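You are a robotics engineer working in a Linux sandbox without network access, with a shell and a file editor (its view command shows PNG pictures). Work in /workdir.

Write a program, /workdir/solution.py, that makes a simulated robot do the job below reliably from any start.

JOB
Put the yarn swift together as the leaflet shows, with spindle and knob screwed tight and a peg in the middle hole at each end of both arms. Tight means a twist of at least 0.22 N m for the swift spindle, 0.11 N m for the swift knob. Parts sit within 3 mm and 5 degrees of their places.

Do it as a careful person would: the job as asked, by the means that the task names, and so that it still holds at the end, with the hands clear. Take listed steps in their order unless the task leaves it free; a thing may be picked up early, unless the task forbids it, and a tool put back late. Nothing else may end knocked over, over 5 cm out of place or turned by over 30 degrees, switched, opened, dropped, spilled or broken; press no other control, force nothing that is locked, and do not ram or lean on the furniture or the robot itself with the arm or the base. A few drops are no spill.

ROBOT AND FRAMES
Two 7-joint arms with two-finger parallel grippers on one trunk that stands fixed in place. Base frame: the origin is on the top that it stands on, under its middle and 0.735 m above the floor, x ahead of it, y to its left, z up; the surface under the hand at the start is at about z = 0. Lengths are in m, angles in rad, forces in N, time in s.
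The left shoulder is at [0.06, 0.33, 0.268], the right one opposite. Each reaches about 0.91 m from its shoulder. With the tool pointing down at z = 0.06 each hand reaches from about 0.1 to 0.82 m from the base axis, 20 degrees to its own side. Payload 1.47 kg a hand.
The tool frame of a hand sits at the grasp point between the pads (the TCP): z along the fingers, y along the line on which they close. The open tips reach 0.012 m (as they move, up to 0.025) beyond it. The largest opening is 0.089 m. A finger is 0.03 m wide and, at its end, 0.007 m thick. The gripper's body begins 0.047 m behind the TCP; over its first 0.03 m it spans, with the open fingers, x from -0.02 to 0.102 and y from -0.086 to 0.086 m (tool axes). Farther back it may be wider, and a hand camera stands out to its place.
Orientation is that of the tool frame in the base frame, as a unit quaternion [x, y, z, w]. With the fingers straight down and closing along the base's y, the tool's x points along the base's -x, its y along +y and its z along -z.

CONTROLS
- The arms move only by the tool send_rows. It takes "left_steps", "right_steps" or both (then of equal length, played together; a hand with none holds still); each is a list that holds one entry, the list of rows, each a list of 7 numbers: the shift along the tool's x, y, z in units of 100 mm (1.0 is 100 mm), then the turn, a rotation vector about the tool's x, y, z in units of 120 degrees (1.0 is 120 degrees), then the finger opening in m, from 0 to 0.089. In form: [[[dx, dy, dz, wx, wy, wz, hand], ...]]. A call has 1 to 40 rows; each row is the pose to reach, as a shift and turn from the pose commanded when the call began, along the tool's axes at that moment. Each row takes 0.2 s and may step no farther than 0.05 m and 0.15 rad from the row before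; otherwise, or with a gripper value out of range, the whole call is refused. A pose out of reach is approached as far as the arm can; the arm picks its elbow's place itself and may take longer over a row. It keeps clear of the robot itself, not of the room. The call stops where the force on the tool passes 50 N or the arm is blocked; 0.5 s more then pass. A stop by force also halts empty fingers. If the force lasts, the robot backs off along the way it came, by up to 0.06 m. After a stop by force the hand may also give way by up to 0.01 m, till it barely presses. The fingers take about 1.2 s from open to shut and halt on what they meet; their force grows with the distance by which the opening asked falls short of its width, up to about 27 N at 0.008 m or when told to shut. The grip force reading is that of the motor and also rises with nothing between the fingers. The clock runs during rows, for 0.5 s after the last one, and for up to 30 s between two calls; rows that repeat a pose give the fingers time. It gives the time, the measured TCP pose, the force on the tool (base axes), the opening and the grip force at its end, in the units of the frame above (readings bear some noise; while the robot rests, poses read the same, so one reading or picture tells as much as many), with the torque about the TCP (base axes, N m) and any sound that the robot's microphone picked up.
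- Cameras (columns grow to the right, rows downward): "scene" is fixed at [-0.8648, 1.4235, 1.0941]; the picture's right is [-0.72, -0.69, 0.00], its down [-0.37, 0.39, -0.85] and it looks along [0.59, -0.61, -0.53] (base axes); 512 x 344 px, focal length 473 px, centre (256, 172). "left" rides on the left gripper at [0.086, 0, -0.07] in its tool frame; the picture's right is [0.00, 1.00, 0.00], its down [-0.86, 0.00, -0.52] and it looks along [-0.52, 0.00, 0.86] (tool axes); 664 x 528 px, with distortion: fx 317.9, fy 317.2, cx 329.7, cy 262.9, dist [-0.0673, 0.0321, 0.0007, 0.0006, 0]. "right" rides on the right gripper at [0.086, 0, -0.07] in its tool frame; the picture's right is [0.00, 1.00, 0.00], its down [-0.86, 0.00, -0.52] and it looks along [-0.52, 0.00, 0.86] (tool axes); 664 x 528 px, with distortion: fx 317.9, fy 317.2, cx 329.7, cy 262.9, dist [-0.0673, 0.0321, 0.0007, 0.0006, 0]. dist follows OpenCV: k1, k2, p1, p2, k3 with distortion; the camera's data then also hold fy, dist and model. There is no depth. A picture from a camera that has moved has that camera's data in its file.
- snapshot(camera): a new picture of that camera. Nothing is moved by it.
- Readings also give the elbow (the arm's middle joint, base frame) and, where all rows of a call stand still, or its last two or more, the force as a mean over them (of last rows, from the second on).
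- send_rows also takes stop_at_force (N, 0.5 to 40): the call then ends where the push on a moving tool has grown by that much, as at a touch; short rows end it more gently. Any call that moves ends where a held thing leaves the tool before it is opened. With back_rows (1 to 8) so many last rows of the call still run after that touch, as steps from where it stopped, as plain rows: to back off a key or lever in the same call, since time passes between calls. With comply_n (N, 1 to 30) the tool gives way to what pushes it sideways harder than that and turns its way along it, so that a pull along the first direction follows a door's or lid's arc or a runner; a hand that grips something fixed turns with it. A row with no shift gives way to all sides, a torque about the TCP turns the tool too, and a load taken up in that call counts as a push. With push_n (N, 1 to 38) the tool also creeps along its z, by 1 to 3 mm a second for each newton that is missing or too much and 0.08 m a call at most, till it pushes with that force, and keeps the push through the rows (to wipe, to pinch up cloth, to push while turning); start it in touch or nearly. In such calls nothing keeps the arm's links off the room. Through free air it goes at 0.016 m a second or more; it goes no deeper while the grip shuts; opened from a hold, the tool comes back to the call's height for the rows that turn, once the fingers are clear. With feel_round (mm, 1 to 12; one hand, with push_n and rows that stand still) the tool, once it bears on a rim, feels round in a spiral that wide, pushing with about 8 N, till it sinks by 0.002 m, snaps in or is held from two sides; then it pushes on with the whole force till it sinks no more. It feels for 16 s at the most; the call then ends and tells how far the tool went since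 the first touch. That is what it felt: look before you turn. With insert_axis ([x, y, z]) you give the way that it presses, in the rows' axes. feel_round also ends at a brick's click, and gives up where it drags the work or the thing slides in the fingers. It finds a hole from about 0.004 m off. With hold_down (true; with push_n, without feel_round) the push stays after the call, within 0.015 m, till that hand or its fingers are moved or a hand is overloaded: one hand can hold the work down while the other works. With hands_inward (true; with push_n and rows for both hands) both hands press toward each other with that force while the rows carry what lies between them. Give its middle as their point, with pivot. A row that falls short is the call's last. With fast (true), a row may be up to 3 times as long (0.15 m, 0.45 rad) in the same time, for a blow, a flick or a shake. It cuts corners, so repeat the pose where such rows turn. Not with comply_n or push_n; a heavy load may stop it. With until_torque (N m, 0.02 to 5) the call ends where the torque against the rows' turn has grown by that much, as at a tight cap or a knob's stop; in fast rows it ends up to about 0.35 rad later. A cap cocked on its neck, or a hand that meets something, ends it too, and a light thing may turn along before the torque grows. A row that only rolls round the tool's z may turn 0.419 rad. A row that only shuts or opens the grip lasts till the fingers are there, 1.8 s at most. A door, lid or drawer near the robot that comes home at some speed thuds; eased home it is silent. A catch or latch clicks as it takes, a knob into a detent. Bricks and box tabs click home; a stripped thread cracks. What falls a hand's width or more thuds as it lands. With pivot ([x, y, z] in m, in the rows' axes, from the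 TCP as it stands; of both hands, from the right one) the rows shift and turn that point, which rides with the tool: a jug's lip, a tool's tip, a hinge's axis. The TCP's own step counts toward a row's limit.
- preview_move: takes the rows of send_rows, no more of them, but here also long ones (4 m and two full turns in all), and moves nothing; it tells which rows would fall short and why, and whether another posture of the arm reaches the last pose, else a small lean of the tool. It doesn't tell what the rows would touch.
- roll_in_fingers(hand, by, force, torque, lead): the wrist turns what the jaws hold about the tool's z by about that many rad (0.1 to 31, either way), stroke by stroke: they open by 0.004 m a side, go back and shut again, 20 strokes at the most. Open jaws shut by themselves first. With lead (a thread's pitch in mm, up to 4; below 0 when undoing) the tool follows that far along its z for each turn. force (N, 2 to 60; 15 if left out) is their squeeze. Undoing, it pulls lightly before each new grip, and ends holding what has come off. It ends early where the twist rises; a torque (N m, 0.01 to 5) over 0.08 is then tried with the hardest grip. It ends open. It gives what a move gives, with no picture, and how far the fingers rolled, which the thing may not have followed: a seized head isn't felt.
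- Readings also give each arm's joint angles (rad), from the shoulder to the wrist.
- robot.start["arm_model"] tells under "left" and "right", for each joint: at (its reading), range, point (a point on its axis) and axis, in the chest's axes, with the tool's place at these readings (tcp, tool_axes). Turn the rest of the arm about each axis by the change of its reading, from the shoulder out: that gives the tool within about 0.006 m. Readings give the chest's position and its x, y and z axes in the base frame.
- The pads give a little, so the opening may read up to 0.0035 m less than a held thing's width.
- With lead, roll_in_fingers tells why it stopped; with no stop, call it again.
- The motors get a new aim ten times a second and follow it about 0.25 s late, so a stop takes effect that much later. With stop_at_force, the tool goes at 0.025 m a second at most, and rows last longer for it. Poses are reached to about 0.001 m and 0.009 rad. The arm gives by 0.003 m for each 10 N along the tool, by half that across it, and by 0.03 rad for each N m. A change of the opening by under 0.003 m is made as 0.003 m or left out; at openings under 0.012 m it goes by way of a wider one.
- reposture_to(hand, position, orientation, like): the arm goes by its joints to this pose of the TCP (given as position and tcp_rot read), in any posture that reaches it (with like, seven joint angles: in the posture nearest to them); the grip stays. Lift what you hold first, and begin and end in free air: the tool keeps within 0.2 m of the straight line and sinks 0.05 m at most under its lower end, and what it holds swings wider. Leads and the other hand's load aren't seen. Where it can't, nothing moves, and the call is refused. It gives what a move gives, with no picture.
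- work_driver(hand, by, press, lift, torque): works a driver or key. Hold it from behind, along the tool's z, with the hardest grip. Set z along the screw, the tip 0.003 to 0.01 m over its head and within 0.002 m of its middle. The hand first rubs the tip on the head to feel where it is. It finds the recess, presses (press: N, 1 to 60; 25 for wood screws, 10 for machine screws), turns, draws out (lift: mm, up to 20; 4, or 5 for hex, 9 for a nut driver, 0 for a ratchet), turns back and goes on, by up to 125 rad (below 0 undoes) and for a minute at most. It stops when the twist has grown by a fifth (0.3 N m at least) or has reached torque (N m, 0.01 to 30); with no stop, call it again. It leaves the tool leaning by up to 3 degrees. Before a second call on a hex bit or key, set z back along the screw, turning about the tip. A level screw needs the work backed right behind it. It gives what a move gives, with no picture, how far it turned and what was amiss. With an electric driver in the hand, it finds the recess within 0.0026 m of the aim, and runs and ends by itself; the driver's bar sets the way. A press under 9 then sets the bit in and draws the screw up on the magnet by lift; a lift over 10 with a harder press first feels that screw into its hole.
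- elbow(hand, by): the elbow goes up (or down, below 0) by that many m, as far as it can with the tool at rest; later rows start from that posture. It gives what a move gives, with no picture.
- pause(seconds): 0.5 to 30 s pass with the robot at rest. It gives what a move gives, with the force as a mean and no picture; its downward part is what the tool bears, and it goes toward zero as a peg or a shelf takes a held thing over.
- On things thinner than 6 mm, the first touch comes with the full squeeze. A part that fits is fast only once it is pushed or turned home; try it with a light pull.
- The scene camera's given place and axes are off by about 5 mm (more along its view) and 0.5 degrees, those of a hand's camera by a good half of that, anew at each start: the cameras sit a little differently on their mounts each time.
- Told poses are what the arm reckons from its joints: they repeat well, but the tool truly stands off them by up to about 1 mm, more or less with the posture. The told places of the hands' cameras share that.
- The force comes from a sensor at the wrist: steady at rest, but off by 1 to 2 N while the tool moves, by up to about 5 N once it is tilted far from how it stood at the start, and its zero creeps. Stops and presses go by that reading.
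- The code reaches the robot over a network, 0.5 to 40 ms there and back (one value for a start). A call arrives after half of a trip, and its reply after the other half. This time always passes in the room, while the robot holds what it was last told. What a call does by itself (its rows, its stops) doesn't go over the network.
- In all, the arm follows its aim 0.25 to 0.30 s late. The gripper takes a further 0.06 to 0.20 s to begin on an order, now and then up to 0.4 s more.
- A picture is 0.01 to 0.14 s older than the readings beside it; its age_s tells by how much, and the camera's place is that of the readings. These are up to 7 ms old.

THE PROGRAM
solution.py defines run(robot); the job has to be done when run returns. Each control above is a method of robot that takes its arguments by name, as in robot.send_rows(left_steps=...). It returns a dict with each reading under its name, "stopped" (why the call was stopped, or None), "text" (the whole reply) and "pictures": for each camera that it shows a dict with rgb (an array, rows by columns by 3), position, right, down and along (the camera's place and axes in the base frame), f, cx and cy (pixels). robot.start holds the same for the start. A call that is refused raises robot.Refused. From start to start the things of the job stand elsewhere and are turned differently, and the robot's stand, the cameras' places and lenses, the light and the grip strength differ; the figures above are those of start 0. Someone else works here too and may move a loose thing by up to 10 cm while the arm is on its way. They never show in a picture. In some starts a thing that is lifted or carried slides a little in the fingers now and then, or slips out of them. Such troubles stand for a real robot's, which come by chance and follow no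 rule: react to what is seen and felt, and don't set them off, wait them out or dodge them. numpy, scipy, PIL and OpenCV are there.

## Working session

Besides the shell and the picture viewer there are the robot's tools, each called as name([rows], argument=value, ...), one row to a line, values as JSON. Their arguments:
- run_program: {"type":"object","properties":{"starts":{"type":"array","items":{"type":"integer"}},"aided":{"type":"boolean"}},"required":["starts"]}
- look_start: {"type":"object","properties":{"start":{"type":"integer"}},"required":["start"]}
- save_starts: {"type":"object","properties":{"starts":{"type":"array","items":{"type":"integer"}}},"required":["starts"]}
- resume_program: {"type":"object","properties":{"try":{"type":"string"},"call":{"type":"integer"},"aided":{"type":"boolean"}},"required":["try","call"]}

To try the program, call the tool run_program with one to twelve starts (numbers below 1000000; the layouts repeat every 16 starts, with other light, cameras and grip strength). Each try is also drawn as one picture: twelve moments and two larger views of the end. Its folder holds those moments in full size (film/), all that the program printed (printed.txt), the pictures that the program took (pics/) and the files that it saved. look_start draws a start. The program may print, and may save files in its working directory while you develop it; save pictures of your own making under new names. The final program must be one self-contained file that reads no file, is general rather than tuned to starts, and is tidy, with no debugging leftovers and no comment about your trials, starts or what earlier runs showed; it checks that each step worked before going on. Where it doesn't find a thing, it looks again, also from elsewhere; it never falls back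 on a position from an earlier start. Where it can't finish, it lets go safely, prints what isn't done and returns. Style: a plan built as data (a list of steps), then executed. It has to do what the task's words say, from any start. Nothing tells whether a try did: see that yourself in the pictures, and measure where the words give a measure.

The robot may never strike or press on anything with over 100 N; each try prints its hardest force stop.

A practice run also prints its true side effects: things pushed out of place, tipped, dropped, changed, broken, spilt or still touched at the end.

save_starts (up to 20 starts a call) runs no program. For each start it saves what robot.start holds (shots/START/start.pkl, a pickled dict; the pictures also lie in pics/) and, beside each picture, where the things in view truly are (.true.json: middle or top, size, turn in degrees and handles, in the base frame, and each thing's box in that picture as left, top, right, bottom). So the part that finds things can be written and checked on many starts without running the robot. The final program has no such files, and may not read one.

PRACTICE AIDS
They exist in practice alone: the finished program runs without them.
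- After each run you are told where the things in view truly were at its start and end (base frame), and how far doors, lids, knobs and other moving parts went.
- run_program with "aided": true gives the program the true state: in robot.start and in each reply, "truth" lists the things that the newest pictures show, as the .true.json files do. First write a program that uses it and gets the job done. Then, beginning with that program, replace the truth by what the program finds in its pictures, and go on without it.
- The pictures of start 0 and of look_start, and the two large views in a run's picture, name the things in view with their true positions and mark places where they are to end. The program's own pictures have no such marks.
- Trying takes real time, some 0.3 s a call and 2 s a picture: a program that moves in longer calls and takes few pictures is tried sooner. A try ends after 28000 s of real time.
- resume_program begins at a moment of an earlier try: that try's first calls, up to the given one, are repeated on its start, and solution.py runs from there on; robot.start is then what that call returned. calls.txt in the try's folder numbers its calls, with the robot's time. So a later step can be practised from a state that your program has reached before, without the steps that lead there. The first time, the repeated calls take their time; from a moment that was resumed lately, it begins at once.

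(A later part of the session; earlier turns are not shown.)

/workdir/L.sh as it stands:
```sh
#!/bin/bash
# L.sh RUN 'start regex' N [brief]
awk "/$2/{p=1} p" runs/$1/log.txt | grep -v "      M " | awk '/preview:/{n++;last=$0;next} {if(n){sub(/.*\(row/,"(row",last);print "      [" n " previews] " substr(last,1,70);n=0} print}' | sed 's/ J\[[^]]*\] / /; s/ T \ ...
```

run_program(starts=[86,96,103,104,105,106,107,108,109,110,111,112], aided=true)

```text
start 86: the program ran to its end; ended at 1134 s after 549 calls; force stops 0; side effects: none; picture: runs/046_start86/film.png
truly, at the start (base frame, m): upper swift foot middle [0.298, 0.448, 0.02], turned -2.0 degrees; bearing ring middle [0.156, 0.381, 0.004], turned -168.0 degrees; bearing ring middle [0.246, 0.382, 0.013], turned -127.0 degrees; swift arm middle [0.455, 0.295, 0.018], turned -90.0 degrees; swift arm middle [0.455, -0.195, 0.018], turned -90.0 degrees; swift peg middle [0.34, -0.21, 0.062], turned -90.0 degrees; swift peg middle [0.34, -0.258, 0.062], turned -90.0 degrees; swift peg middle [0.34, -0.306, 0.062], turned -90.0 degrees; swift peg middle [0.34, -0.354, 0.062], turned -90.0 degrees; swift spindle middle [0.253, 0.245, 0.026], turned -29.0 degrees; swift knob middle [0.227, -0.245, 0.021], turned -35.0 degrees; yarn swift leaflet middle [0.612, 0.032, 0.133], turned -89.0 degrees; lower swift foot middle [0.34, 0.05, 0.02], turned -90.0 degrees; green work board middle [0.34, 0.05, 0.014], turned -90.0 degrees
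truly, at the end (base frame, m): upper swift foot middle [0.34, 0.05, 0.02], turned 180.0 degrees; swift arm middle [0.34, 0.05, 0.072], turned -91.0 degrees; swift arm middle [0.34, 0.05, 0.072], turned 179.0 degrees; swift peg middle [0.342, 0.195, 0.115], turned -29.0 degrees; swift peg middle [0.196, 0.051, 0.115], turned -14.0 degrees; swift peg middle [0.485, 0.048, 0.115], turned -14.0 degrees; swift peg middle [0.338, -0.096, 0.115], turned -85.0 degrees; swift spindle middle [0.34, 0.05, 0.057], turned 21.0 degrees; swift knob middle [0.34, 0.05, 0.102], turned 133.0 degrees
The swift is put together.
calls 549 shots 102 sim 1134 cpu 88

start 96: the program ran to its end; ended at 1122 s after 543 calls; force stops 0; side effects: none; picture: runs/046_start96/film.png
truly, at the start (base frame, m): upper swift foot middle [0.28, 0.614, 0.019], turned -106.0 degrees; bearing ring middle [0.094, 0.521, 0.004], turned 94.0 degrees; bearing ring middle [0.038, 0.538, 0.004], turned -152.0 degrees; swift arm middle [0.394, 0.492, 0.018], turned -84.0 degrees; swift arm middle [0.405, -0.045, 0.018], turned -90.0 degrees; swift peg middle [0.29, -0.06, 0.062], turned -90.0 degrees; swift peg middle [0.29, -0.108, 0.062], turned -90.0 degrees; swift peg middle [0.29, -0.156, 0.062], turned -90.0 degrees; swift peg middle [0.29, -0.204, 0.062], turned -90.0 degrees; swift spindle middle [0.211, 0.286, 0.026], turned -87.0 degrees; swift knob middle [0.232, -0.086, 0.021], turned -77.0 degrees; yarn swift leaflet middle [0.569, 0.268, 0.133], turned -90.0 degrees; lower swift foot middle [0.29, 0.2, 0.02], turned -90.0 degrees; green work board middle [0.29, 0.2, 0.014], turned -90.0 degrees
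truly, at the end (base frame, m): upper swift foot middle [0.29, 0.201, 0.02], turned -180.0 degrees; bearing ring middle [0.291, 0.2, 0.085], turned 93.0 degrees; swift arm middle [0.291, 0.2, 0.072], turned -90.0 degrees; swift arm middle [0.291, 0.2, 0.072], turned 0.0 degrees; swift peg middle [0.146, 0.201, 0.115], turned -124.0 degrees; swift peg middle [0.291, 0.345, 0.115], turned -26.0 degrees; swift peg middle [0.436, 0.199, 0.115], turned -107.0 degrees; swift peg middle [0.29, 0.055, 0.115], turned -121.0 degrees; swift spindle middle [0.291, 0.2, 0.057], turned -1.0 degrees; swift knob middle [0.291, 0.2, 0.102], turned -177.0 degrees
put upper arm: the upper arm slipped out of the left hand
The swift is put together.
calls 543 shots 110 sim 1122 cpu 108

start 103: the program ran to its end; ended at 2895 s after 1153 calls; force stops 0; side effects: none; picture: runs/046_start103/film.png
truly, at the start (base frame, m): upper swift foot middle [0.322, 0.454, 0.019], turned -99.0 degrees; bearing ring middle [0.159, 0.334, 0.013], turned 66.0 degrees; bearing ring middle [0.146, 0.493, 0.013], turned 48.0 degrees; swift arm middle [0.405, 0.295, 0.018], turned -90.0 degrees; swift arm middle [0.405, -0.195, 0.018], turned -90.0 degrees; swift peg middle [0.29, -0.21, 0.062], turned -90.0 degrees; swift peg middle [0.29, -0.258, 0.062], turned -90.0 degrees; swift peg middle [0.29, -0.306, 0.062], turned -90.0 degrees; swift peg middle [0.29, -0.354, 0.062], turned -90.0 degrees; swift spindle middle [0.187, 0.142, 0.026], turned -40.0 degrees; yarn swift leaflet middle [0.56, 0.05, 0.133], turned -90.0 degrees; lower swift foot middle [0.29, 0.05, 0.02], turned -90.0 degrees; green work board middle [0.29, 0.05, 0.014], turned -90.0 degrees
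truly, at the end (base frame, m): upper swift foot middle [0.304, 0.053, 0.02], turned 177.0 degrees; bearing ring middle [0.304, 0.052, 0.085], turned 105.0 degrees; swift arm middle [0.304, 0.052, 0.072], turned -95.0 degrees; swift arm middle [0.304, 0.052, 0.072], turned -7.0 degrees; swift peg middle [0.292, 0.228, 0.019], turned -86.0 degrees; swift peg middle [0.29, -0.092, 0.115], turned -152.0 degrees; swift peg middle [0.281, 0.185, 0.019], turned -88.0 degrees; swift peg middle [0.317, 0.197, 0.115], turned -174.0 degrees; swift spindle middle [0.304, 0.052, 0.057], turned 7.0 degrees; swift knob middle [0.304, 0.052, 0.102], turned 111.0 degrees
put knob: the left hand was held up on its way
put peg 3: the peg 3 is not seen in its place
put peg 3: the right hand has no clear way
put peg 3: no hand has a free way to the peg 3
put peg 3: no hand has a free way to the peg 3
put peg 3: the swift is not seen where it stood
square arms: the arms do not stay where they are swung
square arms: the arms do not stay where they are swung
square arms: the arms do not stay where they are swung
square arms: the arms do not stay where they are swung
square arms: the arms do not stay where they are swung
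square arms: the arms do not stay where they are swung
Not done: square arms, inspect
calls 1153 shots 277 sim 2895 cpu 654

start 104: the program ran to its end; ended at 1220 s after 581 calls; force stops 0; side effects: none; picture: runs/046_start104/film.png
truly, at the start (base frame, m): upper swift foot middle [0.358, 0.443, 0.02], turned 113.0 degrees; bearing ring middle [0.226, 0.554, 0.013], turned -36.0 degrees; swift arm middle [0.455, 0.345, 0.018], turned -90.0 degrees; swift arm middle [0.455, -0.145, 0.018], turned -90.0 degrees; swift peg middle [0.34, -0.16, 0.062], turned -90.0 degrees; swift peg middle [0.34, -0.208, 0.062], turned -90.0 degrees; swift peg middle [0.34, -0.256, 0.062], turned -90.0 degrees; swift peg middle [0.34, -0.304, 0.062], turned -90.0 degrees; swift spindle middle [0.268, 0.196, 0.026], turned -7.0 degrees; swift knob middle [0.245, -0.2, 0.021], turned -90.0 degrees; lower swift foot middle [0.34, 0.1, 0.02], turned -90.0 degrees; green work board middle [0.34, 0.1, 0.014], turned -90.0 degrees; yarn swift leaflet middle [0.609, 0.207, 0.133], turned -91.0 degrees
truly, at the end (base frame, m): upper swift foot middle [0.34, 0.101, 0.02], turned 180.0 degrees; swift arm middle [0.34, 0.101, 0.072], turned -89.0 degrees; swift arm middle [0.34, 0.101, 0.072], turned -179.0 degrees; swift peg middle [0.337, 0.246, 0.115], turned -28.0 degrees; swift peg middle [0.195, 0.097, 0.115], turned -30.0 degrees; swift peg middle [0.343, -0.044, 0.115], turned -104.0 degrees; swift peg middle [0.485, 0.104, 0.115], turned -72.0 degrees; swift spindle middle [0.34, 0.101, 0.057], turned 142.0 degrees; swift knob middle [0.34, 0.101, 0.102], turned 55.0 degrees
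put upper arm: the upper arm slipped out of the left hand
The swift is put together.
calls 581 shots 111 sim 1220 cpu 106

start 105: the program ran to its end; ended at 1183 s after 558 calls; force stops 0; side effects: none; picture: runs/046_start105/film.png
truly, at the start (base frame, m): upper swift foot middle [0.303, 0.525, 0.019], turned -63.0 degrees; bearing ring middle [0.112, 0.441, 0.004], turned 94.0 degrees; bearing ring middle [0.187, 0.552, 0.012], turned 65.0 degrees; swift arm middle [0.455, 0.345, 0.018], turned -90.0 degrees; swift arm middle [0.455, -0.145, 0.018], turned -90.0 degrees; swift peg middle [0.34, -0.16, 0.062], turned -90.0 degrees; swift peg middle [0.34, -0.208, 0.062], turned -90.0 degrees; swift peg middle [0.34, -0.256, 0.062], turned -90.0 degrees; swift peg middle [0.34, -0.304, 0.062], turned -90.0 degrees; swift spindle middle [0.21, 0.281, 0.026], turned 82.0 degrees; swift knob middle [0.205, -0.187, 0.021], turned 47.0 degrees; lower swift foot middle [0.34, 0.1, 0.02], turned -90.0 degrees; green work board middle [0.34, 0.1, 0.014], turned -90.0 degrees; yarn swift leaflet middle [0.623, 0.064, 0.133], turned -90.0 degrees
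truly, at the end (base frame, m): upper swift foot middle [0.341, 0.1, 0.02], turned 180.0 degrees; bearing ring middle [0.341, 0.1, 0.085], turned 51.0 degrees; swift arm middle [0.341, 0.1, 0.072], turned -90.0 degrees; swift arm middle [0.341, 0.1, 0.072], turned 0.0 degrees; swift peg middle [0.197, 0.101, 0.115], turned -29.0 degrees; swift peg middle [0.34, -0.045, 0.115], turned -106.0 degrees; swift peg middle [0.486, 0.099, 0.115], turned -1.0 degrees; swift spindle middle [0.341, 0.1, 0.057], turned 170.0 degrees; swift knob middle [0.341, 0.1, 0.102], turned -163.0 degrees
The swift is put together.
calls 558 shots 107 sim 1183 cpu 112

start 106: the program ran to its end; ended at 496 s after 196 calls; force stops 0; side effects: none; picture: runs/046_start106/film.png
truly, at the start (base frame, m): upper swift foot middle [0.251, 0.202, 0.02], turned 90.0 degrees; bearing ring middle [0.21, 0.528, 0.013], turned 50.0 degrees; bearing ring middle [0.181, 0.453, 0.009], turned -74.0 degrees; swift arm middle [0.455, 0.395, 0.018], turned -90.0 degrees; swift arm middle [0.455, -0.095, 0.018], turned -90.0 degrees; swift peg middle [0.34, -0.11, 0.062], turned -90.0 degrees; swift peg middle [0.34, -0.158, 0.062], turned -90.0 degrees; swift peg middle [0.34, -0.206, 0.062], turned -90.0 degrees; swift peg middle [0.34, -0.254, 0.062], turned -90.0 degrees; swift spindle middle [0.304, 0.42, 0.026], turned -45.0 degrees; swift knob middle [0.275, -0.147, 0.021], turned -113.0 degrees; lower swift foot middle [0.34, 0.15, 0.02], turned -90.0 degrees; green work board middle [0.34, 0.15, 0.014], turned -90.0 degrees; yarn swift leaflet middle [0.614, 0.145, 0.133], turned -91.0 degrees
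truly, at the end (base frame, m): upper swift foot middle [0.341, 0.15, 0.02], turned 1.0 degrees; bearing ring middle [0.21, 0.528, 0.013], turned 50.0 degrees; bearing ring middle [0.181, 0.453, 0.009], turned -73.0 degrees; swift arm middle [0.455, 0.395, 0.018], turned -90.0 degrees; swift arm middle [0.455, -0.095, 0.018], turned -90.0 degrees; swift peg middle [0.34, -0.11, 0.062], turned -90.0 degrees; swift peg middle [0.34, -0.158, 0.062], turned -90.0 degrees; swift peg middle [0.34, -0.206, 0.062], turned -90.0 degrees; swift peg middle [0.34, -0.254, 0.062], turned -90.0 degrees; swift spindle middle [0.275, 0.102, 0.024], turned -19.0 degrees; swift knob middle [0.275, -0.147, 0.021], turned -113.0 degrees
screw spindle: the swift is not seen where it stood
screw spindle: the fingers met something on their way down to the spindle
tighten spindle: no hand has a free way to hold the feet
tighten spindle: no hand has a free way to hold the feet
tighten spindle: no hand has a free way to hold the feet
tighten spindle: no hand has a free way to hold the feet
tighten spindle: no hand has a free way to hold the feet
tighten spindle: no hand has a free way to hold the feet
Not done: tighten spindle, put lower ring, put lower arm, put upper arm, put upper ring, put knob, screw knob, centre knob, tighten knob, square arms, put peg 1, put peg 2, put peg 3, put peg 4, square arms, inspect
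calls 196 shots 47 sim 496 cpu 92

start 107: the program ran to its end; ended at 1057 s after 502 calls; force stops 0; side effects: none; picture: runs/046_start107/film.png
truly, at the start (base frame, m): upper swift foot middle [0.348, 0.569, 0.019], turned 103.0 degrees; bearing ring middle [0.122, 0.528, 0.004], turned 133.0 degrees; bearing ring middle [0.181, 0.505, 0.01], turned -74.0 degrees; swift arm middle [0.455, 0.395, 0.018], turned -90.0 degrees; swift arm middle [0.455, -0.095, 0.018], turned -90.0 degrees; swift peg middle [0.34, -0.11, 0.062], turned -90.0 degrees; swift peg middle [0.34, -0.158, 0.062], turned -90.0 degrees; swift peg middle [0.34, -0.206, 0.062], turned -90.0 degrees; swift peg middle [0.34, -0.254, 0.062], turned -90.0 degrees; swift spindle middle [0.288, 0.228, 0.026], turned -4.0 degrees; swift knob middle [0.245, -0.15, 0.021], turned -90.0 degrees; lower swift foot middle [0.34, 0.15, 0.02], turned -90.0 degrees; yarn swift leaflet middle [0.605, 0.133, 0.133], turned -90.0 degrees; green work board middle [0.34, 0.15, 0.014], turned -90.0 degrees
truly, at the end (base frame, m): upper swift foot middle [0.34, 0.15, 0.02], turned 0.0 degrees; bearing ring middle [0.34, 0.151, 0.085], turned -73.0 degrees; swift arm middle [0.34, 0.15, 0.072], turned -91.0 degrees; swift arm middle [0.34, 0.151, 0.072], turned 0.0 degrees; swift peg middle [0.339, 0.006, 0.115], turned -123.0 degrees; swift peg middle [0.341, 0.296, 0.115], turned -27.0 degrees; swift peg middle [0.485, 0.15, 0.115], turned -105.0 degrees; swift peg middle [0.195, 0.151, 0.115], turned -13.0 degrees; swift spindle middle [0.34, 0.151, 0.057], turned 0.0 degrees; swift knob middle [0.34, 0.151, 0.102], turned 88.0 degrees
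The swift is put together.
calls 502 shots 102 sim 1057 cpu 103

start 108: the program ran to its end; ended at 1358 s after 685 calls; force stops 0; side effects: none; picture: runs/046_start108/film.png
truly, at the start (base frame, m): upper swift foot middle [0.214, -0.04, 0.019], turned 130.0 degrees; bearing ring middle [0.175, 0.173, 0.008], turned -121.0 degrees; bearing ring middle [0.127, 0.239, 0.004], turned -175.0 degrees; swift arm middle [0.43, 0.209, 0.018], turned 98.0 degrees; swift arm middle [0.455, -0.395, 0.018], turned -90.0 degrees; swift peg middle [0.34, -0.41, 0.062], turned -90.0 degrees; swift peg middle [0.34, -0.458, 0.062], turned -90.0 degrees; swift peg middle [0.34, -0.506, 0.062], turned -90.0 degrees; swift peg middle [0.34, -0.554, 0.062], turned -90.0 degrees; swift spindle middle [0.293, 0.193, 0.026], turned 8.0 degrees; swift knob middle [0.18, -0.432, 0.017], turned -91.0 degrees; lower swift foot middle [0.34, -0.15, 0.02], turned -90.0 degrees; green work board middle [0.34, -0.15, 0.014], turned -90.0 degrees; yarn swift leaflet middle [0.614, -0.172, 0.133], turned -89.0 degrees
truly, at the end (base frame, m): upper swift foot middle [0.339, -0.152, 0.02], turned 180.0 degrees; bearing ring middle [0.338, -0.152, 0.085], turned -118.0 degrees; swift arm middle [0.338, -0.152, 0.072], turned 88.0 degrees; swift arm middle [0.338, -0.152, 0.072], turned -3.0 degrees; swift peg middle [0.193, -0.145, 0.115], turned -165.0 degrees; swift peg middle [0.483, -0.158, 0.115], turned -105.0 degrees; swift peg middle [0.333, -0.297, 0.115], turned -61.0 degrees; swift peg middle [0.344, -0.008, 0.115], turned -60.0 degrees; swift spindle middle [0.339, -0.152, 0.057], turned 41.0 degrees; swift knob middle [0.339, -0.152, 0.102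], turned 39.0 degrees
put upper arm: the upper arm slipped out of the right hand
put peg 3: the peg 3 does not go into its place
The swift is put together.
calls 685 shots 163 sim 1358 cpu 143

start 109: the program ran to its end; ended at 1271 s after 607 calls; force stops 0; side effects: none; picture: runs/046_start109/film.png
truly, at the start (base frame, m): upper swift foot middle [0.132, 0.069, 0.017], turned -100.0 degrees; swift arm middle [0.351, 0.326, 0.018], turned -90.0 degrees; swift arm middle [0.405, -0.245, 0.018], turned -90.0 degrees; swift peg middle [0.29, -0.26, 0.062], turned -90.0 degrees; swift peg middle [0.29, -0.308, 0.062], turned -90.0 degrees; swift peg middle [0.29, -0.356, 0.062], turned -90.0 degrees; swift peg middle [0.29, -0.404, 0.062], turned -90.0 degrees; swift knob middle [0.195, -0.3, 0.021], turned -90.0 degrees; yarn swift leaflet middle [0.562, 0.025, 0.133], turned -93.0 degrees; lower swift foot middle [0.29, 0.0, 0.02], turned -90.0 degrees; green work board middle [0.29, 0.0, 0.014], turned -90.0 degrees
truly, at the end (base frame, m): upper swift foot middle [0.29, 0.001, 0.02], turned 0.0 degrees; swift arm middle [0.291, 0.001, 0.072], turned -90.0 degrees; swift arm middle [0.291, 0.001, 0.072], turned -180.0 degrees; swift peg middle [0.292, -0.144, 0.115], turned -104.0 degrees; swift peg middle [0.436, 0.002, 0.115], turned -14.0 degrees; swift peg middle [0.146, 0.0, 0.115], turned 0.0 degrees; swift peg middle [0.29, 0.145, 0.115], turned -70.0 degrees; swift spindle middle [0.291, 0.001, 0.057], turned 11.0 degrees; swift knob middle [0.291, 0.001, 0.102], turned 39.0 degrees
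square arms: the left hand has no clear way
The swift is put together.
calls 607 shots 120 sim 1271 cpu 107

start 110: the program ran to its end; ended at 1179 s after 587 calls; force stops 0; side effects: none; picture: runs/046_start110/film.png
truly, at the start (base frame, m): upper swift foot middle [0.31, 0.451, 0.02], turned 142.0 degrees; bearing ring middle [0.205, 0.59, 0.013], turned 75.0 degrees; bearing ring middle [0.073, 0.483, 0.004], turned 31.0 degrees; swift arm middle [0.455, 0.395, 0.018], turned -90.0 degrees; swift arm middle [0.455, -0.095, 0.018], turned -90.0 degrees; swift peg middle [0.34, -0.11, 0.062], turned -90.0 degrees; swift peg middle [0.34, -0.158, 0.062], turned -90.0 degrees; swift peg middle [0.34, -0.206, 0.062], turned -90.0 degrees; swift peg middle [0.34, -0.254, 0.062], turned -90.0 degrees; swift spindle middle [0.187, 0.254, 0.017], turned -10.0 degrees; swift knob middle [0.245, -0.15, 0.021], turned -90.0 degrees; lower swift foot middle [0.34, 0.15, 0.02], turned -90.0 degrees; green work board middle [0.34, 0.15, 0.014], turned -90.0 degrees; yarn swift leaflet middle [0.613, 0.168, 0.133], turned -91.0 degrees
truly, at the end (base frame, m): upper swift foot middle [0.34, 0.15, 0.02], turned -180.0 degrees; bearing ring middle [0.34, 0.15, 0.085], turned 23.0 degrees; swift arm middle [0.34, 0.15, 0.072], turned -90.0 degrees; swift arm middle [0.34, 0.15, 0.072], turned 0.0 degrees; swift peg middle [0.341, 0.295, 0.115], turned -48.0 degrees; swift peg middle [0.196, 0.149, 0.115], turned -120.0 degrees; swift peg middle [0.485, 0.151, 0.115], turned -118.0 degrees; swift peg middle [0.34, 0.005, 0.115], turned -105.0 degrees; swift spindle middle [0.341, 0.15, 0.057], turned 156.0 degrees; swift knob middle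 [0.34, 0.15, 0.102], turned 34.0 degrees
put lower arm: the lower arm slipped out of the left hand
put lower arm: the lower arm slipped out of the left hand
The swift is put together.
calls 587 shots 120 sim 1179 cpu 100

start 111: the program ran to its end; ended at 1191 s after 553 calls; force stops 0; side effects: none; picture: runs/046_start111/film.png
truly, at the start (base frame, m): upper swift foot middle [0.354, 0.211, 0.02], turned -73.0 degrees; swift arm middle [0.455, 0.195, 0.018], turned -90.0 degrees; swift arm middle [0.455, -0.295, 0.018], turned -90.0 degrees; swift peg middle [0.34, -0.31, 0.062], turned -90.0 degrees; swift peg middle [0.34, -0.358, 0.062], turned -90.0 degrees; swift peg middle [0.34, -0.406, 0.062], turned -90.0 degrees; swift peg middle [0.34, -0.454, 0.062], turned -90.0 degrees; swift knob middle [0.298, -0.361, 0.021], turned 79.0 degrees; yarn swift leaflet middle [0.608, -0.074, 0.133], turned -90.0 degrees; lower swift foot middle [0.34, -0.05, 0.02], turned -90.0 degrees; green work board middle [0.34, -0.05, 0.014], turned -90.0 degrees
truly, at the end (base frame, m): upper swift foot middle [0.341, -0.051, 0.02], turned 179.0 degrees; bearing ring middle [0.341, -0.051, 0.085], turned 160.0 degrees; swift arm middle [0.341, -0.051, 0.072], turned -91.0 degrees; swift arm middle [0.341, -0.051, 0.072], turned 178.0 degrees; swift peg middle [0.486, -0.055, 0.115], turned -4.0 degrees; swift peg middle [0.338, -0.196, 0.115], turned -90.0 degrees; swift peg middle [0.344, 0.094, 0.115], turned -75.0 degrees; swift peg middle [0.196, -0.047, 0.115], turned 18.0 degrees; swift spindle middle [0.341, -0.051, 0.057], turned 138.0 degrees; swift knob middle [0.341, -0.051, 0.102], turned 71.0 degrees
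The swift is put together.
calls 553 shots 108 sim 1191 cpu 110

start 112: the program ran to its end; ended at 641 s after 248 calls; force stops 0; side effects: none; picture: runs/046_start112/film.png
truly, at the start (base frame, m): upper swift foot middle [0.28, 0.614, 0.019], turned -106.0 degrees; bearing ring middle [0.094, 0.521, 0.004], turned 94.0 degrees; bearing ring middle [0.038, 0.538, 0.004], turned -152.0 degrees; swift arm middle [0.394, 0.492, 0.018], turned -84.0 degrees; swift arm middle [0.405, -0.045, 0.018], turned -90.0 degrees; swift peg middle [0.29, -0.06, 0.062], turned -90.0 degrees; swift peg middle [0.29, -0.108, 0.062], turned -90.0 degrees; swift peg middle [0.29, -0.156, 0.062], turned -90.0 degrees; swift peg middle [0.29, -0.204, 0.062], turned -90.0 degrees; swift spindle middle [0.211, 0.286, 0.026], turned -87.0 degrees; swift knob middle [0.232, -0.086, 0.021], turned -77.0 degrees; yarn swift leaflet middle [0.569, 0.268, 0.133], turned -90.0 degrees; lower swift foot middle [0.29, 0.2, 0.02], turned -90.0 degrees; green work board middle [0.29, 0.2, 0.014], turned -90.0 degrees
truly, at the end (base frame, m): upper swift foot middle [0.289, 0.199, 0.02], turned 178.0 degrees; bearing ring middle [0.094, 0.521, 0.004], turned 94.0 degrees; bearing ring middle [0.038, 0.538, 0.004], turned -152.0 degrees; swift arm middle [0.394, 0.492, 0.018], turned -84.0 degrees; swift arm middle [0.405, -0.045, 0.018], turned -90.0 degrees; swift peg middle [0.29, -0.06, 0.062], turned -90.0 degrees; swift peg middle [0.29, -0.108, 0.062], turned -90.0 degrees; swift peg middle [0.29, -0.156, 0.062], turned -90.0 degrees; swift peg middle [0.291, -0.204, 0.062], turned -90.0 degrees; swift spindle middle [0.289, 0.199, 0.062], turned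 -145.0 degrees; swift knob middle [0.232, -0.086, 0.021], turned -77.0 degrees
screw spindle: the spindle turns and turns without coming to bear
screw spindle: the fingers met something on their way down to the spindle
screw spindle: the fingers met something on their way down to the spindle
screw spindle: the fingers met something on their way down to the spindle
screw spindle: the fingers met something on their way down to the spindle
screw spindle: the fingers met something on their way down to the spindle
Not done: screw spindle, centre spindle, tighten spindle, put lower ring, put lower arm, put upper arm, put upper ring, put knob, screw knob, centre knob, tighten knob, square arms, put peg 1, put peg 2, put peg 3, put peg 4, square arms, inspect
calls 248 shots 44 sim 641 cpu 70
```

```bash
cd /workdir; W=210 ./L.sh 046_start106 'put spindle' 95
```

```text
=== put spindle
 #70 176s send r n22  [ 390.5 -505.2  150.2] w46.1 F [-0.1 -0.4 -0.6] 
 #71 179s send r n14  [ 134.1 -744.2  332.3] w46.1 F [ 0.1 -0.2 -0.6] 
    first_in_reach to the spindle: L [0.25, 0.37, 0.04, -3.57, 0.18, 0.38] c1.60 0.052  0.1s
 #73 184s send l n22  [296.8 421.3  88.3] w89.0 F [ 0.2  0.  -0.1] 
 #74 185s send l n2  [295.1 421.3  88.2] w89.0 F [0.1 0.1 0. ] 
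 #75 187s send l n1  [295.1 421.3  88.1] w51.8 F [ 0.3  0.  -0.2] 
 #76 shot 22 left
    locate ('spindle', 'q0.99', '(275.5 421.2 19.6 y-163.1 t94.1)', 'err [-2.4  0.2 -8.3] true [0.304, 0.419, 0.026] y-94 t90') 0.1s
    first_in_reach to the spindle: L [0.25, 0.37, 0.04, -3.58, 0.18, 0.38] c0.78 0.052  0.0s
 #78 188s send l n3  [292.8 419.9  88.3] w51.8 F [0.2 0.  0. ] 
 #79 191s send l n13 {'saf': 5} [292.8 419.7  37.9] w51.8 F [0.1 0.  0.2] 
 #80 shot 23 left
 #81 193s send l n1  [292.9 419.7  38. ] w33.9 F [0.2 0.4 0.5] 
    close_on ('spindle', 'sh0.67', '(274.8 421.0 19.8 y-162.5 t94.0)', 'err [-3.1  0.1 -8. ] true [0.304, 0.419, 0.026] y-94 t90', 'grip', '(-9.1 -0.0 24.0 y4.8 t110.2)') 0.1s
 #82 195s send l n7  [293.  419.9  58.7] w33.9 F [ 0.4  0.2 -0.5] 
    first_in_reach to the place of the spindle: L [0.33, -0.63, 0.05, -1.7, 1.21, -0.15] c0.13   0.1s
 #84 200s send l n22  [352.8 220.4  83.6] w33.9 F [0.4 0.4 0. ] 
 #85 202s send l n10  [325.5 136.4  84.8] w33.9 F [0.3 0.2 0. ] 
 #86 shot 24 left
    sight_load ('sh0.91 q0.91', 'grip', '(-8.3 -0.4 23.9 y5.0 t108.9)', 'err [ 5.1  7.2 -2. ] true [0.334, 0.144, 0.097] y-130 t4') 0.1s
    sight_swift ('sh0.48', [('lower foot', '0.27', '(350.2 155.6 0.0 y-88.2 t0.0)')], 'err [10.2  5.6 -9. ] true [0.34, 0.15, 0.02] y-90 t0') 0.9s
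 #87 205s send l n5  [337.5 140.6  61.5] w33.6 F [-1.9  2.2 11.2] 
 #88 206s send l n25 {'saf': 3} [337.6 140.5  61.6] w33.6 F [0.2 0.3 1.4] stopped in row 2 (left hand): TOUCH
 #89 208s send l n9  [338.  140.3  61.6] w33.6 F [-3.3  1.4  7.9] 
 #90 211s send l n12  [338.9 140.3  61.6] w33.6 F [-2.6  1.2  7.8] 
 #91 215s send l n15  [339.  140.2  61.6] w33.6 F [-3.2  1.3  8.3] 
 #92 218s send l n14  [338.5 140.5  61.6] w33.6 F [-2.1  0.3  7.5] 
 #93 221s send l n12  [338.6 140.3  61.6] w33.6 F [-0.7  1.   7.1] 
 #94 224s send l n12  [338.8 140.1  61.6] w33.6 F [-2.3  0.4  7.8] 
 #95 228s send l n16  [339.  140.1  61.6] w33.6 F [-3.6  0.4  8.1] 
 #96 232s send l n20  [339.6 138.6  61.9] w33.6 F [-3.6 -1.1  7.4] 
 #97 237s send l n20  [338.6 139.4  61.8] w33.6 F [-3.7  0.4  7.6] 
 #98 241s send l n16  [338.1 140.1  61.7] w33.6 F [-3.4  1.   8.2] 
 #99 244s send l n13  [338.3 140.2  61.7] w33.6 F [-1.8  0.   7.2] 
 #100 245s send l n2  [338.3 140.1  61.7] w33.6 F [-0.2  0.6  4.1] 
    feel_in (np.False_, 'over floor 17.8', 'free', array([0.3, 0.2, 0. ])) 0.1s
 #101 shot 25 left
    in_place ('spindle', True, 'sh0.77', 'd1.0', '(350.2 154.6 28.3 y-88.2 t0.3)', 'err [  4.3   6.7 -19.4] true [0.346, 0.148, 0.074] y-128 t5') 0.0s
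    find_nut (np.True_, 'over floor 17.8', 'free', array([0.3, 0.2, 0. ])) 0.2s
 #102 246s send l n1  [338.3 140.1  61.7] w48.0 F [0.1 0.3 0.3] 
 #103 248s send l n5  [337.6 139.9 110.9] w48.0 F [0.3 0.1 0.5] 
 #104 shot 26 left
    sight_swift ('sh0.58', [('lower foot', '0.62', '(347.0 158.5 0.0 y-90.0 t0.0)')], 'err [ 7.   8.5 -9. ] true [0.34, 0.15, 0.02] y-90 t0') 0.9s
    in_place ('spindle', True, 'sh0.42', 'd1.0', '(347.2 157.5 28.3 y-90.0 t0.6)', 'err [43.3 40.3 18.5] true [0.304, 0.117, 0.036] y36 t125') 0.0s
 #105 254s send l n22  [377.2 552.4 252.5] w48.0 F [0.1 0.5 0.1] 
 #106 258s send l n16  [132.6 745.3 330.4] w48.0 F [-0.2  0.4 -0.2] 
=== STEP 3 call 106
=== screw spindle
 #107 263s send l n22  [346.3 157.8 137.8] w48.0 F [-0.2  0.5  0. ] 
 #108 264s send l n4  [346.8 158.1 111.9] w48.0 F [-0.4  0.2 -0.1] 
 #109 265s send l n1  [346.9 158.1 112. ] w48.0 F [-0.2  0.1  0. ] 
 #110 shot 27 left
  ! sight_swift the swift is not seen where it stood
  !! the swift is not seen where it stood
 #111 271s send l n22  [328.9  85.3 235. ] w48.0 F [-0.2  0.   0.3] 
 #112 272s send l n7  [329.1  85.3 259.9] w48.0 F [-0.1  0.3 -0.1] 
 #113 shot 28 left
 #114 276s send l n13  [402.4 208.8 260.2] w48.0 F [0.  0.1 0.1] 
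 #115 shot 29 left
    sight_swift ('sh0.87', [('lower foot', '0.93', '(340.3 149.7 0.0 y-90.2 t0.0)')], 'err [ 0.3 -0.3 -9. ] true [0.34, 0.15, 0.02] y-90 t0') 0.4s
=== STEP 3r1 call 115
=== screw spindle
 #116 280s send l n18  [340.7 150.  110.6] w48.0 F [ 0.2 -0.2  0. ] 
 #117 shot 30 left
    sight_swift ('sh0.91', [('lower foot', '0.89', '(340.3 149.8 0.0 y-90.1 t0.0)')], 'err [ 0.3 -0.2 -9. ] true [0.34, 0.15, 0.02] y-90 t0') 0.2s
 #118 282s send l n3  [340.7 150.1 110.7] w48.0 F [0.  0.3 0.2] 
 #119 284s send l n13 {'saf': 5} [340.6 149.8  75.9] w48.3 F [-0.7  0.6  1.8] stopped in row 11 (left hand): TOUCH
  !! the fingers met something on their way down to the spindle
 #120 290s send l n22  [319.   77.4 220.6] w48.0 F [0.6 0.2 0.6] 
 #121 292s send l n9  [319.3  77.2 259.6] w48.0 F [-0.1  0.1  0.1] 
 #122 shot 31 left
 #123 295s send l n13  [397.4 199.  259.1] w48.0 F [-0.3  0.1  0.2] 
 #124 shot 32 left
    sight_swift ('sh0.89', [('lower foot', '0.93', '(340.3 149.9 0.0 y-90.1 t0.0)')], 'err [ 0.3 -0.1 -9. ] true [0.34, 0.15, 0.02] y-90 t0') 0.4s
=== STEP 3r2 call 124
=== screw spindle
 #125 300s send l n22  [131.7 743.5 331. ] w48.0 F [ 0.   0.  -0.1] 
 #126 306s send r n22  [ 451.8 -322.8  139. ] w46.1 F [-0.2 -0.6 -0.6] 
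 #127 310s send r n20  [341.  149.8 110.9] w46.1 F [ 0.  -0.2 -0.5] 
 #128 311s send r n1  [341.  149.8 110.9] w49.9 F [-0.1 -0.2 -0.5] 
 #129 shot 33 right
    sight_swift ('sh0.83', [('lower foot', '0.93', '(340.1 150.1 0.0 y-90.0 t0.0)')], 'err [ 0.1  0.1 -9. ] true [0.34, 0.15, 0.02] y-90 t0') 0.3s
 #130 313s send r n3  [340.1 150.1 110.9] w49.9 F [-0.1 -0.3 -0.2] 
 #131 316s send r n13 {'saf': 5} [340.1 150.   61.8] w49.9 F [ 0.1 -0.3 -0.2] 
 #132 318s send r n1  [340.  150.1  61.8] w0.0 F [ 0.1 -0.2 -0.3] 
 #133 330s send r n38 {'push_n': 7, 'until_torque': 0.15} [341.7 150.8  55.6] w0.0 F [1.4 0.2 6.3] 
 #134 333s send r n1  [341.6 150.4  54.7] w46.4 F [-0.1 -0.4  0. ] 
 #135 335s send r n11  [340.6 150.2  54.3] w46.7 F [-0.5  0.2  4.3] 
 #136 337s send r n4  [339.6 149.2  58.2] w46.4 F [-0.1 -0.6 -0.6] 
 #137 338s send r n1  [339.6 149.3  58.2] w0.0 F [-0.1 -0.5 -0.5] 
 #138 352s send r n37 {'push_n': 7, 'until_torque': 0.15} [340.9 150.5  55.5] w0.0 F [ 0.2 -1.4  6.7] 
 #139 354s send r n1  [340.8 150.3  55. ] w45.4 F [-0.1 -0.6 -0.5] 
 #140 357s send r n11  [338.2 150.8  54.5] w45.4 F [-3.4 -1.4  6.3] 
 #141 358s send r n3  [341.5 149.1  56.6] w45.4 F [-0.3 -0.3 -0.2] 
```

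```bash
cd /workdir && W=190 ./L.sh 046_start112 'put spindle' 75 | tail -62
```

```text
    locate ('spindle', 'q0.95', '(225.9 311.7 18.5 y142.5 t90.2)', 'err [ 0.7  2.9 -7.6] true [0.214, 0.285, 0.026] y-25 t90') 0.1s
    first_in_reach to the spindle: L [0.16, -0.22, 0.04, -4.93, 0.54, -0.12] c2.26 0.052  0.0s
 #86 210s send l n3  [217.4 293.3  88.7] w52.0 F [0.2 0.9 0. ] 
 #87 214s send l n13 {'saf': 5} [216.7 294.1  39. ] w52.0 F [0.4 0.6 0.3] 
 #88 shot 24 left
 #89 215s send l n1  [216.9 293.9  39.1] w33.1 F [0.3 0.6 0.5] 
    close_on ('spindle', 'sh0.91', '(225.8 311.9 18.3 y143.8 t90.2)', 'err [ 1.5  3.2 -7.8] true [0.213, 0.285, 0.026] y-25 t90', 'grip', '(-6.3 -0.0 28.3 y2.4 t121.2)') 0.1s
 #90 217s send l n6  [217.8 294.   58.8] w33.1 F [ 0.3  0.8 -0.2] 
    first_in_reach to the place of the spindle: L [0.26, -0.44, 0.05, -4.52, -1.01, -0.2] c0.06   0.0s
 #92 222s send l n22  [298.4 217.8  88.6] w33.1 F [-2.  -1.   2.5] 
 #93 223s send l n4  [294.1 219.4  88.5] w33.1 F [-1.8 -0.7  2.7] 
 #94 shot 25 left
    sight_load ('sh1.00 q1.00', 'grip', '(-6.5 0.0 28.2 y2.4 t121.4)', 'err [-1.8 -6.7 -3.4] true [0.291, 0.206, 0.098] y65 t1') 0.1s
    sight_swift ('sh0.53', [('lower foot', '0.54', '(288.7 190.4 -0.0 y-90.1 t0.0)')], 'err [-1.3 -9.6 -9. ] true [0.29, 0.2, 0.02] y-90 t0') 0.9s
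 #95 226s send l n5  [293.1 211.1  62.5] w33.1 F [-1.9  0.4  2. ] 
 #96 228s send l n24 {'saf': 3} [293.6 210.7  56.9] w33.1 F [-1.9 -0.9  3.5] stopped in row 8 (left hand): TOUCH
 #97 230s send l n9  [293.6 210.7  56.9] w33.1 F [-2.  -0.1  6.5] 
 #98 233s send l n12  [293.8 210.6  56.9] w33.1 F [-4.7  1.2  6.9] 
 #99 237s send l n15  [293.7 210.5  56.8] w33.1 F [-5.2  2.1  9.8] 
 #100 240s send l n14  [293.2 210.4  56.8] w33.1 F [-5.3  1.9  9.8] 
 #101 243s send l n12  [293.3 210.4  56.9] w33.1 F [-3.1  0.7  6.9] 
 #102 246s send l n12  [293.7 210.3  56.9] w33.1 F [-4.6  0.9  6.9] 
 #103 250s send l n16  [294.  210.2  56.9] w33.1 F [-5.7  1.6  6.7] 
 #104 254s send l n20  [294.1 210.   56.8] w33.1 F [-7.   1.6  9.9] 
 #105 259s send l n20  [294.1 210.1  56.8] w33.1 F [-3.5 -0.5  6.7] 
 #106 262s send l n16  [293.4 209.9  56.5] w33.1 F [-3.5 -0.8  6.7] 
 #107 266s send l n13  [293.6 210.   56.6] w33.1 F [-3.1  0.4  7.2] 
 #108 266s send l n2  [293.9 211.3  56.7] w33.1 F [-1.4 -1.3  3.3] 
    feel_in (np.False_, 'over floor 8.1', 'free', array([-1.8, -0.7,  2.7])) 0.1s
 #109 shot 26 left
    in_place ('spindle', True, 'sh0.82', 'd1.5', '(288.7 188.8 28.3 y-90.2 t1.2)', 'err [ -2.8  -9.3 -12.4] true [0.291, 0.198, 0.067] y65 t1') 0.0s
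    find_nut (np.True_, 'over floor 8.1', 'free', array([-1.8, -0.7,  2.7])) 0.2s
 #110 268s send l n1  [293.9 211.3  56.7] w47.2 F [-1.7 -0.9  2.6] 
 #111 269s send l n5  [294.1 210.7 106.4] w47.2 F [-1.8 -0.8  2.7] 
 #112 shot 27 left
    sight_swift ('sh0.58', [('lower foot', '0.47', '(288.6 189.4 -0.0 y-89.8 t0.0)')], 'err [-1.4 -8.6 -9. ] true [0.29, 0.198, 0.02] y-90 t0') 1.0s
    in_place ('spindle', True, 'sh1.00', 'd0.7', '(287.9 189.3 28.3 y-89.8 t0.2)', 'err [-2.1 -8.6 -8.4] true [0.29, 0.198, 0.063] y64 t0') 0.0s
 #113 275s send l n22  [378.2 417.7 210.8] w47.2 F [-1.7 -1.5  1.6] 
 #114 280s send l n22  [231.2 690.3 301.2] w47.2 F [-0.6  0.   0.3] 
 #115 283s send l n10  [132.2 744.2 330.4] w47.2 F [-0.5  0.1  0.1] 
 #116 285s repo l n0 {'hand': 'left', 'position': [0.1322, 0.7442, 0.3304], 'orientation': [0.7659153710269939, 0.6429289602746177, -0.003999558073248002, 2.82829673168903e-16], 'like': [-1.
=== STEP 3 call 116
=== screw spindle
 #117 290s send l n22  [291.  190.1 135.8] w47.2 F [-0.4  0.4  0. ] 
 #118 292s send l n6  [289.3 188.9 111.8] w47.2 F [-0.4  0.1  0.1] 
 #119 293s send l n1  [289.3 188.9 111.7] w50.1 F [-0.6  0.1  0.2] 
 #120 shot 28 left
    sight_swift ('sh0.92', [('lower foot', '0.93', '(290.7 197.8 0.0 y-89.8 t0.0)')], 'err [ 0.7 -0.2 -9. ] true [0.29, 0.198, 0.02] y-90 t0') 0.3s
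 #121 294s send l n3  [290.7 197.2 111.7] w50.1 F [-0.5  0.2  0.2] 
 #122 298s send l n13 {'saf': 5} [290.3 197.4  61.7] w50.1 F [-0.5 -0.2  0.4] 
 #123 299s send l n1  [290.4 197.5  61.8] w34.1 F [-0.2  0.3  0.8] 
 #124 306s send l n34 {'push_n': 7, 'until_torque': 0.15} [291.3 197.6  60.8] w34.1 F [-0.3  4.   5.7] 
 #125 308s send l n1  [291.3 197.6  60.8] w45.6 F [-0.4  0.   0.2] 
 #126 311s send l n11  [290.7 196.8  58.6] w45.6 F [-0.3  0.3  0.4] 
 #127 312s send l n4  [291.3 198.2  60. ] w45.6 F [-0.5  0.5  0.3] 
 #128 314s send l n1  [290.8 198.2  60. ] w34.1 F [-0.7  0.5  0.6] 
 #129 321s send l n34 {'push_n': 7, 'until_torque': 0.15} [290.6 196.7  58.8] w34.1 F [-4.2 -3.5  5. ] 
 #130 323s send l n1  [290.6 196.7  58.7] w45.6 F [-0.3  0.1  0.2] 
 #131 326s send l n11  [291.5 197.5  58.5] w45.6 F [-1.2 -0.9  7.2] 
 #132 327s send l n4  [290.6 197.6  58.1] w45.6 F [ 0.3 -1.3  3.5] 
 #133 328s send l n1  [290.9 197.9  58.2] w33.5 F [ 1.5 -0.7  3.2] 
 #134 336s send l n35 {'push_n': 7, 'until_torque': 0.15} [290.9 197.8  57.5] w33.5 F [-1.3 -0.7  5.9] 
```

```bash
cd /workdir && grep -n "squared" src_041/*.py; grep -n -A14 "^def squared" src_041/c_find.py; for r in 106 112; do W=200 ./L.sh 046_start$r 'take_stock' 400 b | grep -v shot | head -8; done; grep -h "search ('lower foot'" runs/04*/log.txt | awk '{print $7}' | sort -n | uniq -c
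```

```text
src_041/c_find.py:63:def squared(part, dip=SPINDLE_DIP):
src_041/c_find.py:87:        retries = [squared(free.parts[0]) @ shift(x) for x in (-0.016, -0.008, 0.008, 0.016)]
src_041/c_find.py:95:    square = attempt(squared(free.parts[0]), FLAT, 6)
src_041/c_find.py:183:            found = measure(guess.at(squared(guess)), near, others, 6)
src_041/e_work.py:60:    """A part's pose in the tool's frame, once the closing pads have centred and squared it."""
src_041/e_work.py:144:        found = fit([foot.at(squared(foot))], views, FLAT, reach=14, mount=hand.mount)
src_041/e_work.py:325:        level = part.at(squared(taken, dip=0))
src_041/e_work.py:357:        part.pose = squared(part.at(goal @ hand.grip))
src_041/f_job.py:34:        self.home = foot.pose = squared(foot) @ about(z=PI * backward)
63:def squared(part, dip=SPINDLE_DIP):
64-    """The nearest pose in which the part stands or lies squarely on the table, the board or the rack."""
65-    up = part.pose[2, :3]
66-    if part.shape.length or abs(up[2]) > 0.7:
67-        rest = np.sign(up) * (np.abs(up) == np.abs(up).max())
68-    else:
69-        rest = up * (1, 1, 0) + (0, 0, -dip * (part.shape is SPINDLE and up[2] < -dip / 2))
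70-    frame = pose(part.middle, -lean(part.pose[:3, :3] @ rest)) @ shift(*-part.middle) @ part.pose
71-    if part.shape is PEG and rest[2] > 0.5:
72-        return shift(z=RACK_TOP - frame[2, 3]) @ frame
73-    lowest = apply(frame, part.shape.corners)[:, 2].min()
74-    return shift(z=BOARD_TOP * (lowest > BOARD_TOP / 2) - lowest) @ frame
75-
76-
77-def measure(part, views, others=(), reach=8):
=== take_stock 
    search ('lower foot', ('q0.99', '(340.1 150.2 4.5 y89.7 t1.6)', 'err [ 0.4  0.2 -4.6] true [0.34, 0.15, 0.02] y-90 t0')) 0.9s
    calibrate ('left', [0.5, -3.4, 3.0, -1.5, -0.6, -4.0], 'q0.95') 0.6s
    calibrate ('right', [-1.7, -1.9, 6.7, -2.0, -4.4, -2.1], 'q0.84') 0.6s
    search ('lower foot', ('q0.95', '(340.4 150.4 0.0 y89.9 t0.0)', 'err [ 0.4  0.4 -9. ] true [0.34, 0.15, 0.02] y-90 t0')) 2.6s
    search ('upper foot', ('q0.99', '(251.6 201.8 0.1 y90.4 t0.0)', 'err [ 0.6 -0.2 -8.9] true [0.251, 0.202, 0.02] y90 t0')) 2.2s
    search ('lower arm', ('q0.66', '(455.7 -93.9 0.2 y90.1 t0.0)', 'err [   0.7 -488.9   -8.8] true [0.455, 0.395, 0.018] y-90 t0')) 10.2s
    search ('upper arm', None) 9.5s
=== take_stock 
    search ('lower foot', ('q0.98', '(289.1 199.6 0.0 y89.7 t0.0)', 'err [-0.9 -0.4 -9. ] true [0.29, 0.2, 0.02] y-90 t0')) 0.9s
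    calibrate ('left', [-0.7, -1.9, -0.6, 0.3, -0.2, -2.3], 'q0.92') 0.7s
    calibrate ('right', [0.6, -3.9, 9.3, -0.2, 2.7, 1.9], 'q0.88') 0.7s
    search ('lower foot', ('q0.98', '(291.0 199.3 0.0 y89.9 t0.0)', 'err [ 1.  -0.7 -9. ] true [0.29, 0.2, 0.02] y-90 t0')) 2.6s
    search ('upper foot', ('q1.00', '(280.1 613.8 -1.0 y73.8 t1.4)', 'err [ 0.3 -0.  -9. ] true [0.28, 0.614, 0.019] y-106 t1')) 2.3s
    search ('lower arm', ('q0.99', '(394.2 491.9 0.0 y95.8 t0.1)', 'err [ 0.2 -0.  -9. ] true [0.394, 0.492, 0.018] y-84 t0')) 1.6s
    search ('upper arm', ('q0.98', '(405.6 -44.8 0.0 y90.3 t0.0)', 'err [ 0.6  0.2 -9. ] true [0.405, -0.045, 0.018] y-90 t180')) 4.0s
      3 0.0
      1 4.5
      1 4.6
      1 7.3
      1 7.4
      1 7.5
      1 8.5
      4 8.9
     35 9.0
     21 9.1
      1 9.5
      1 10.6
      2 11.1
      1 11.9
      1 12.9
      2 13.1
      1 13.2
      1 13.4
      1 13.7
```

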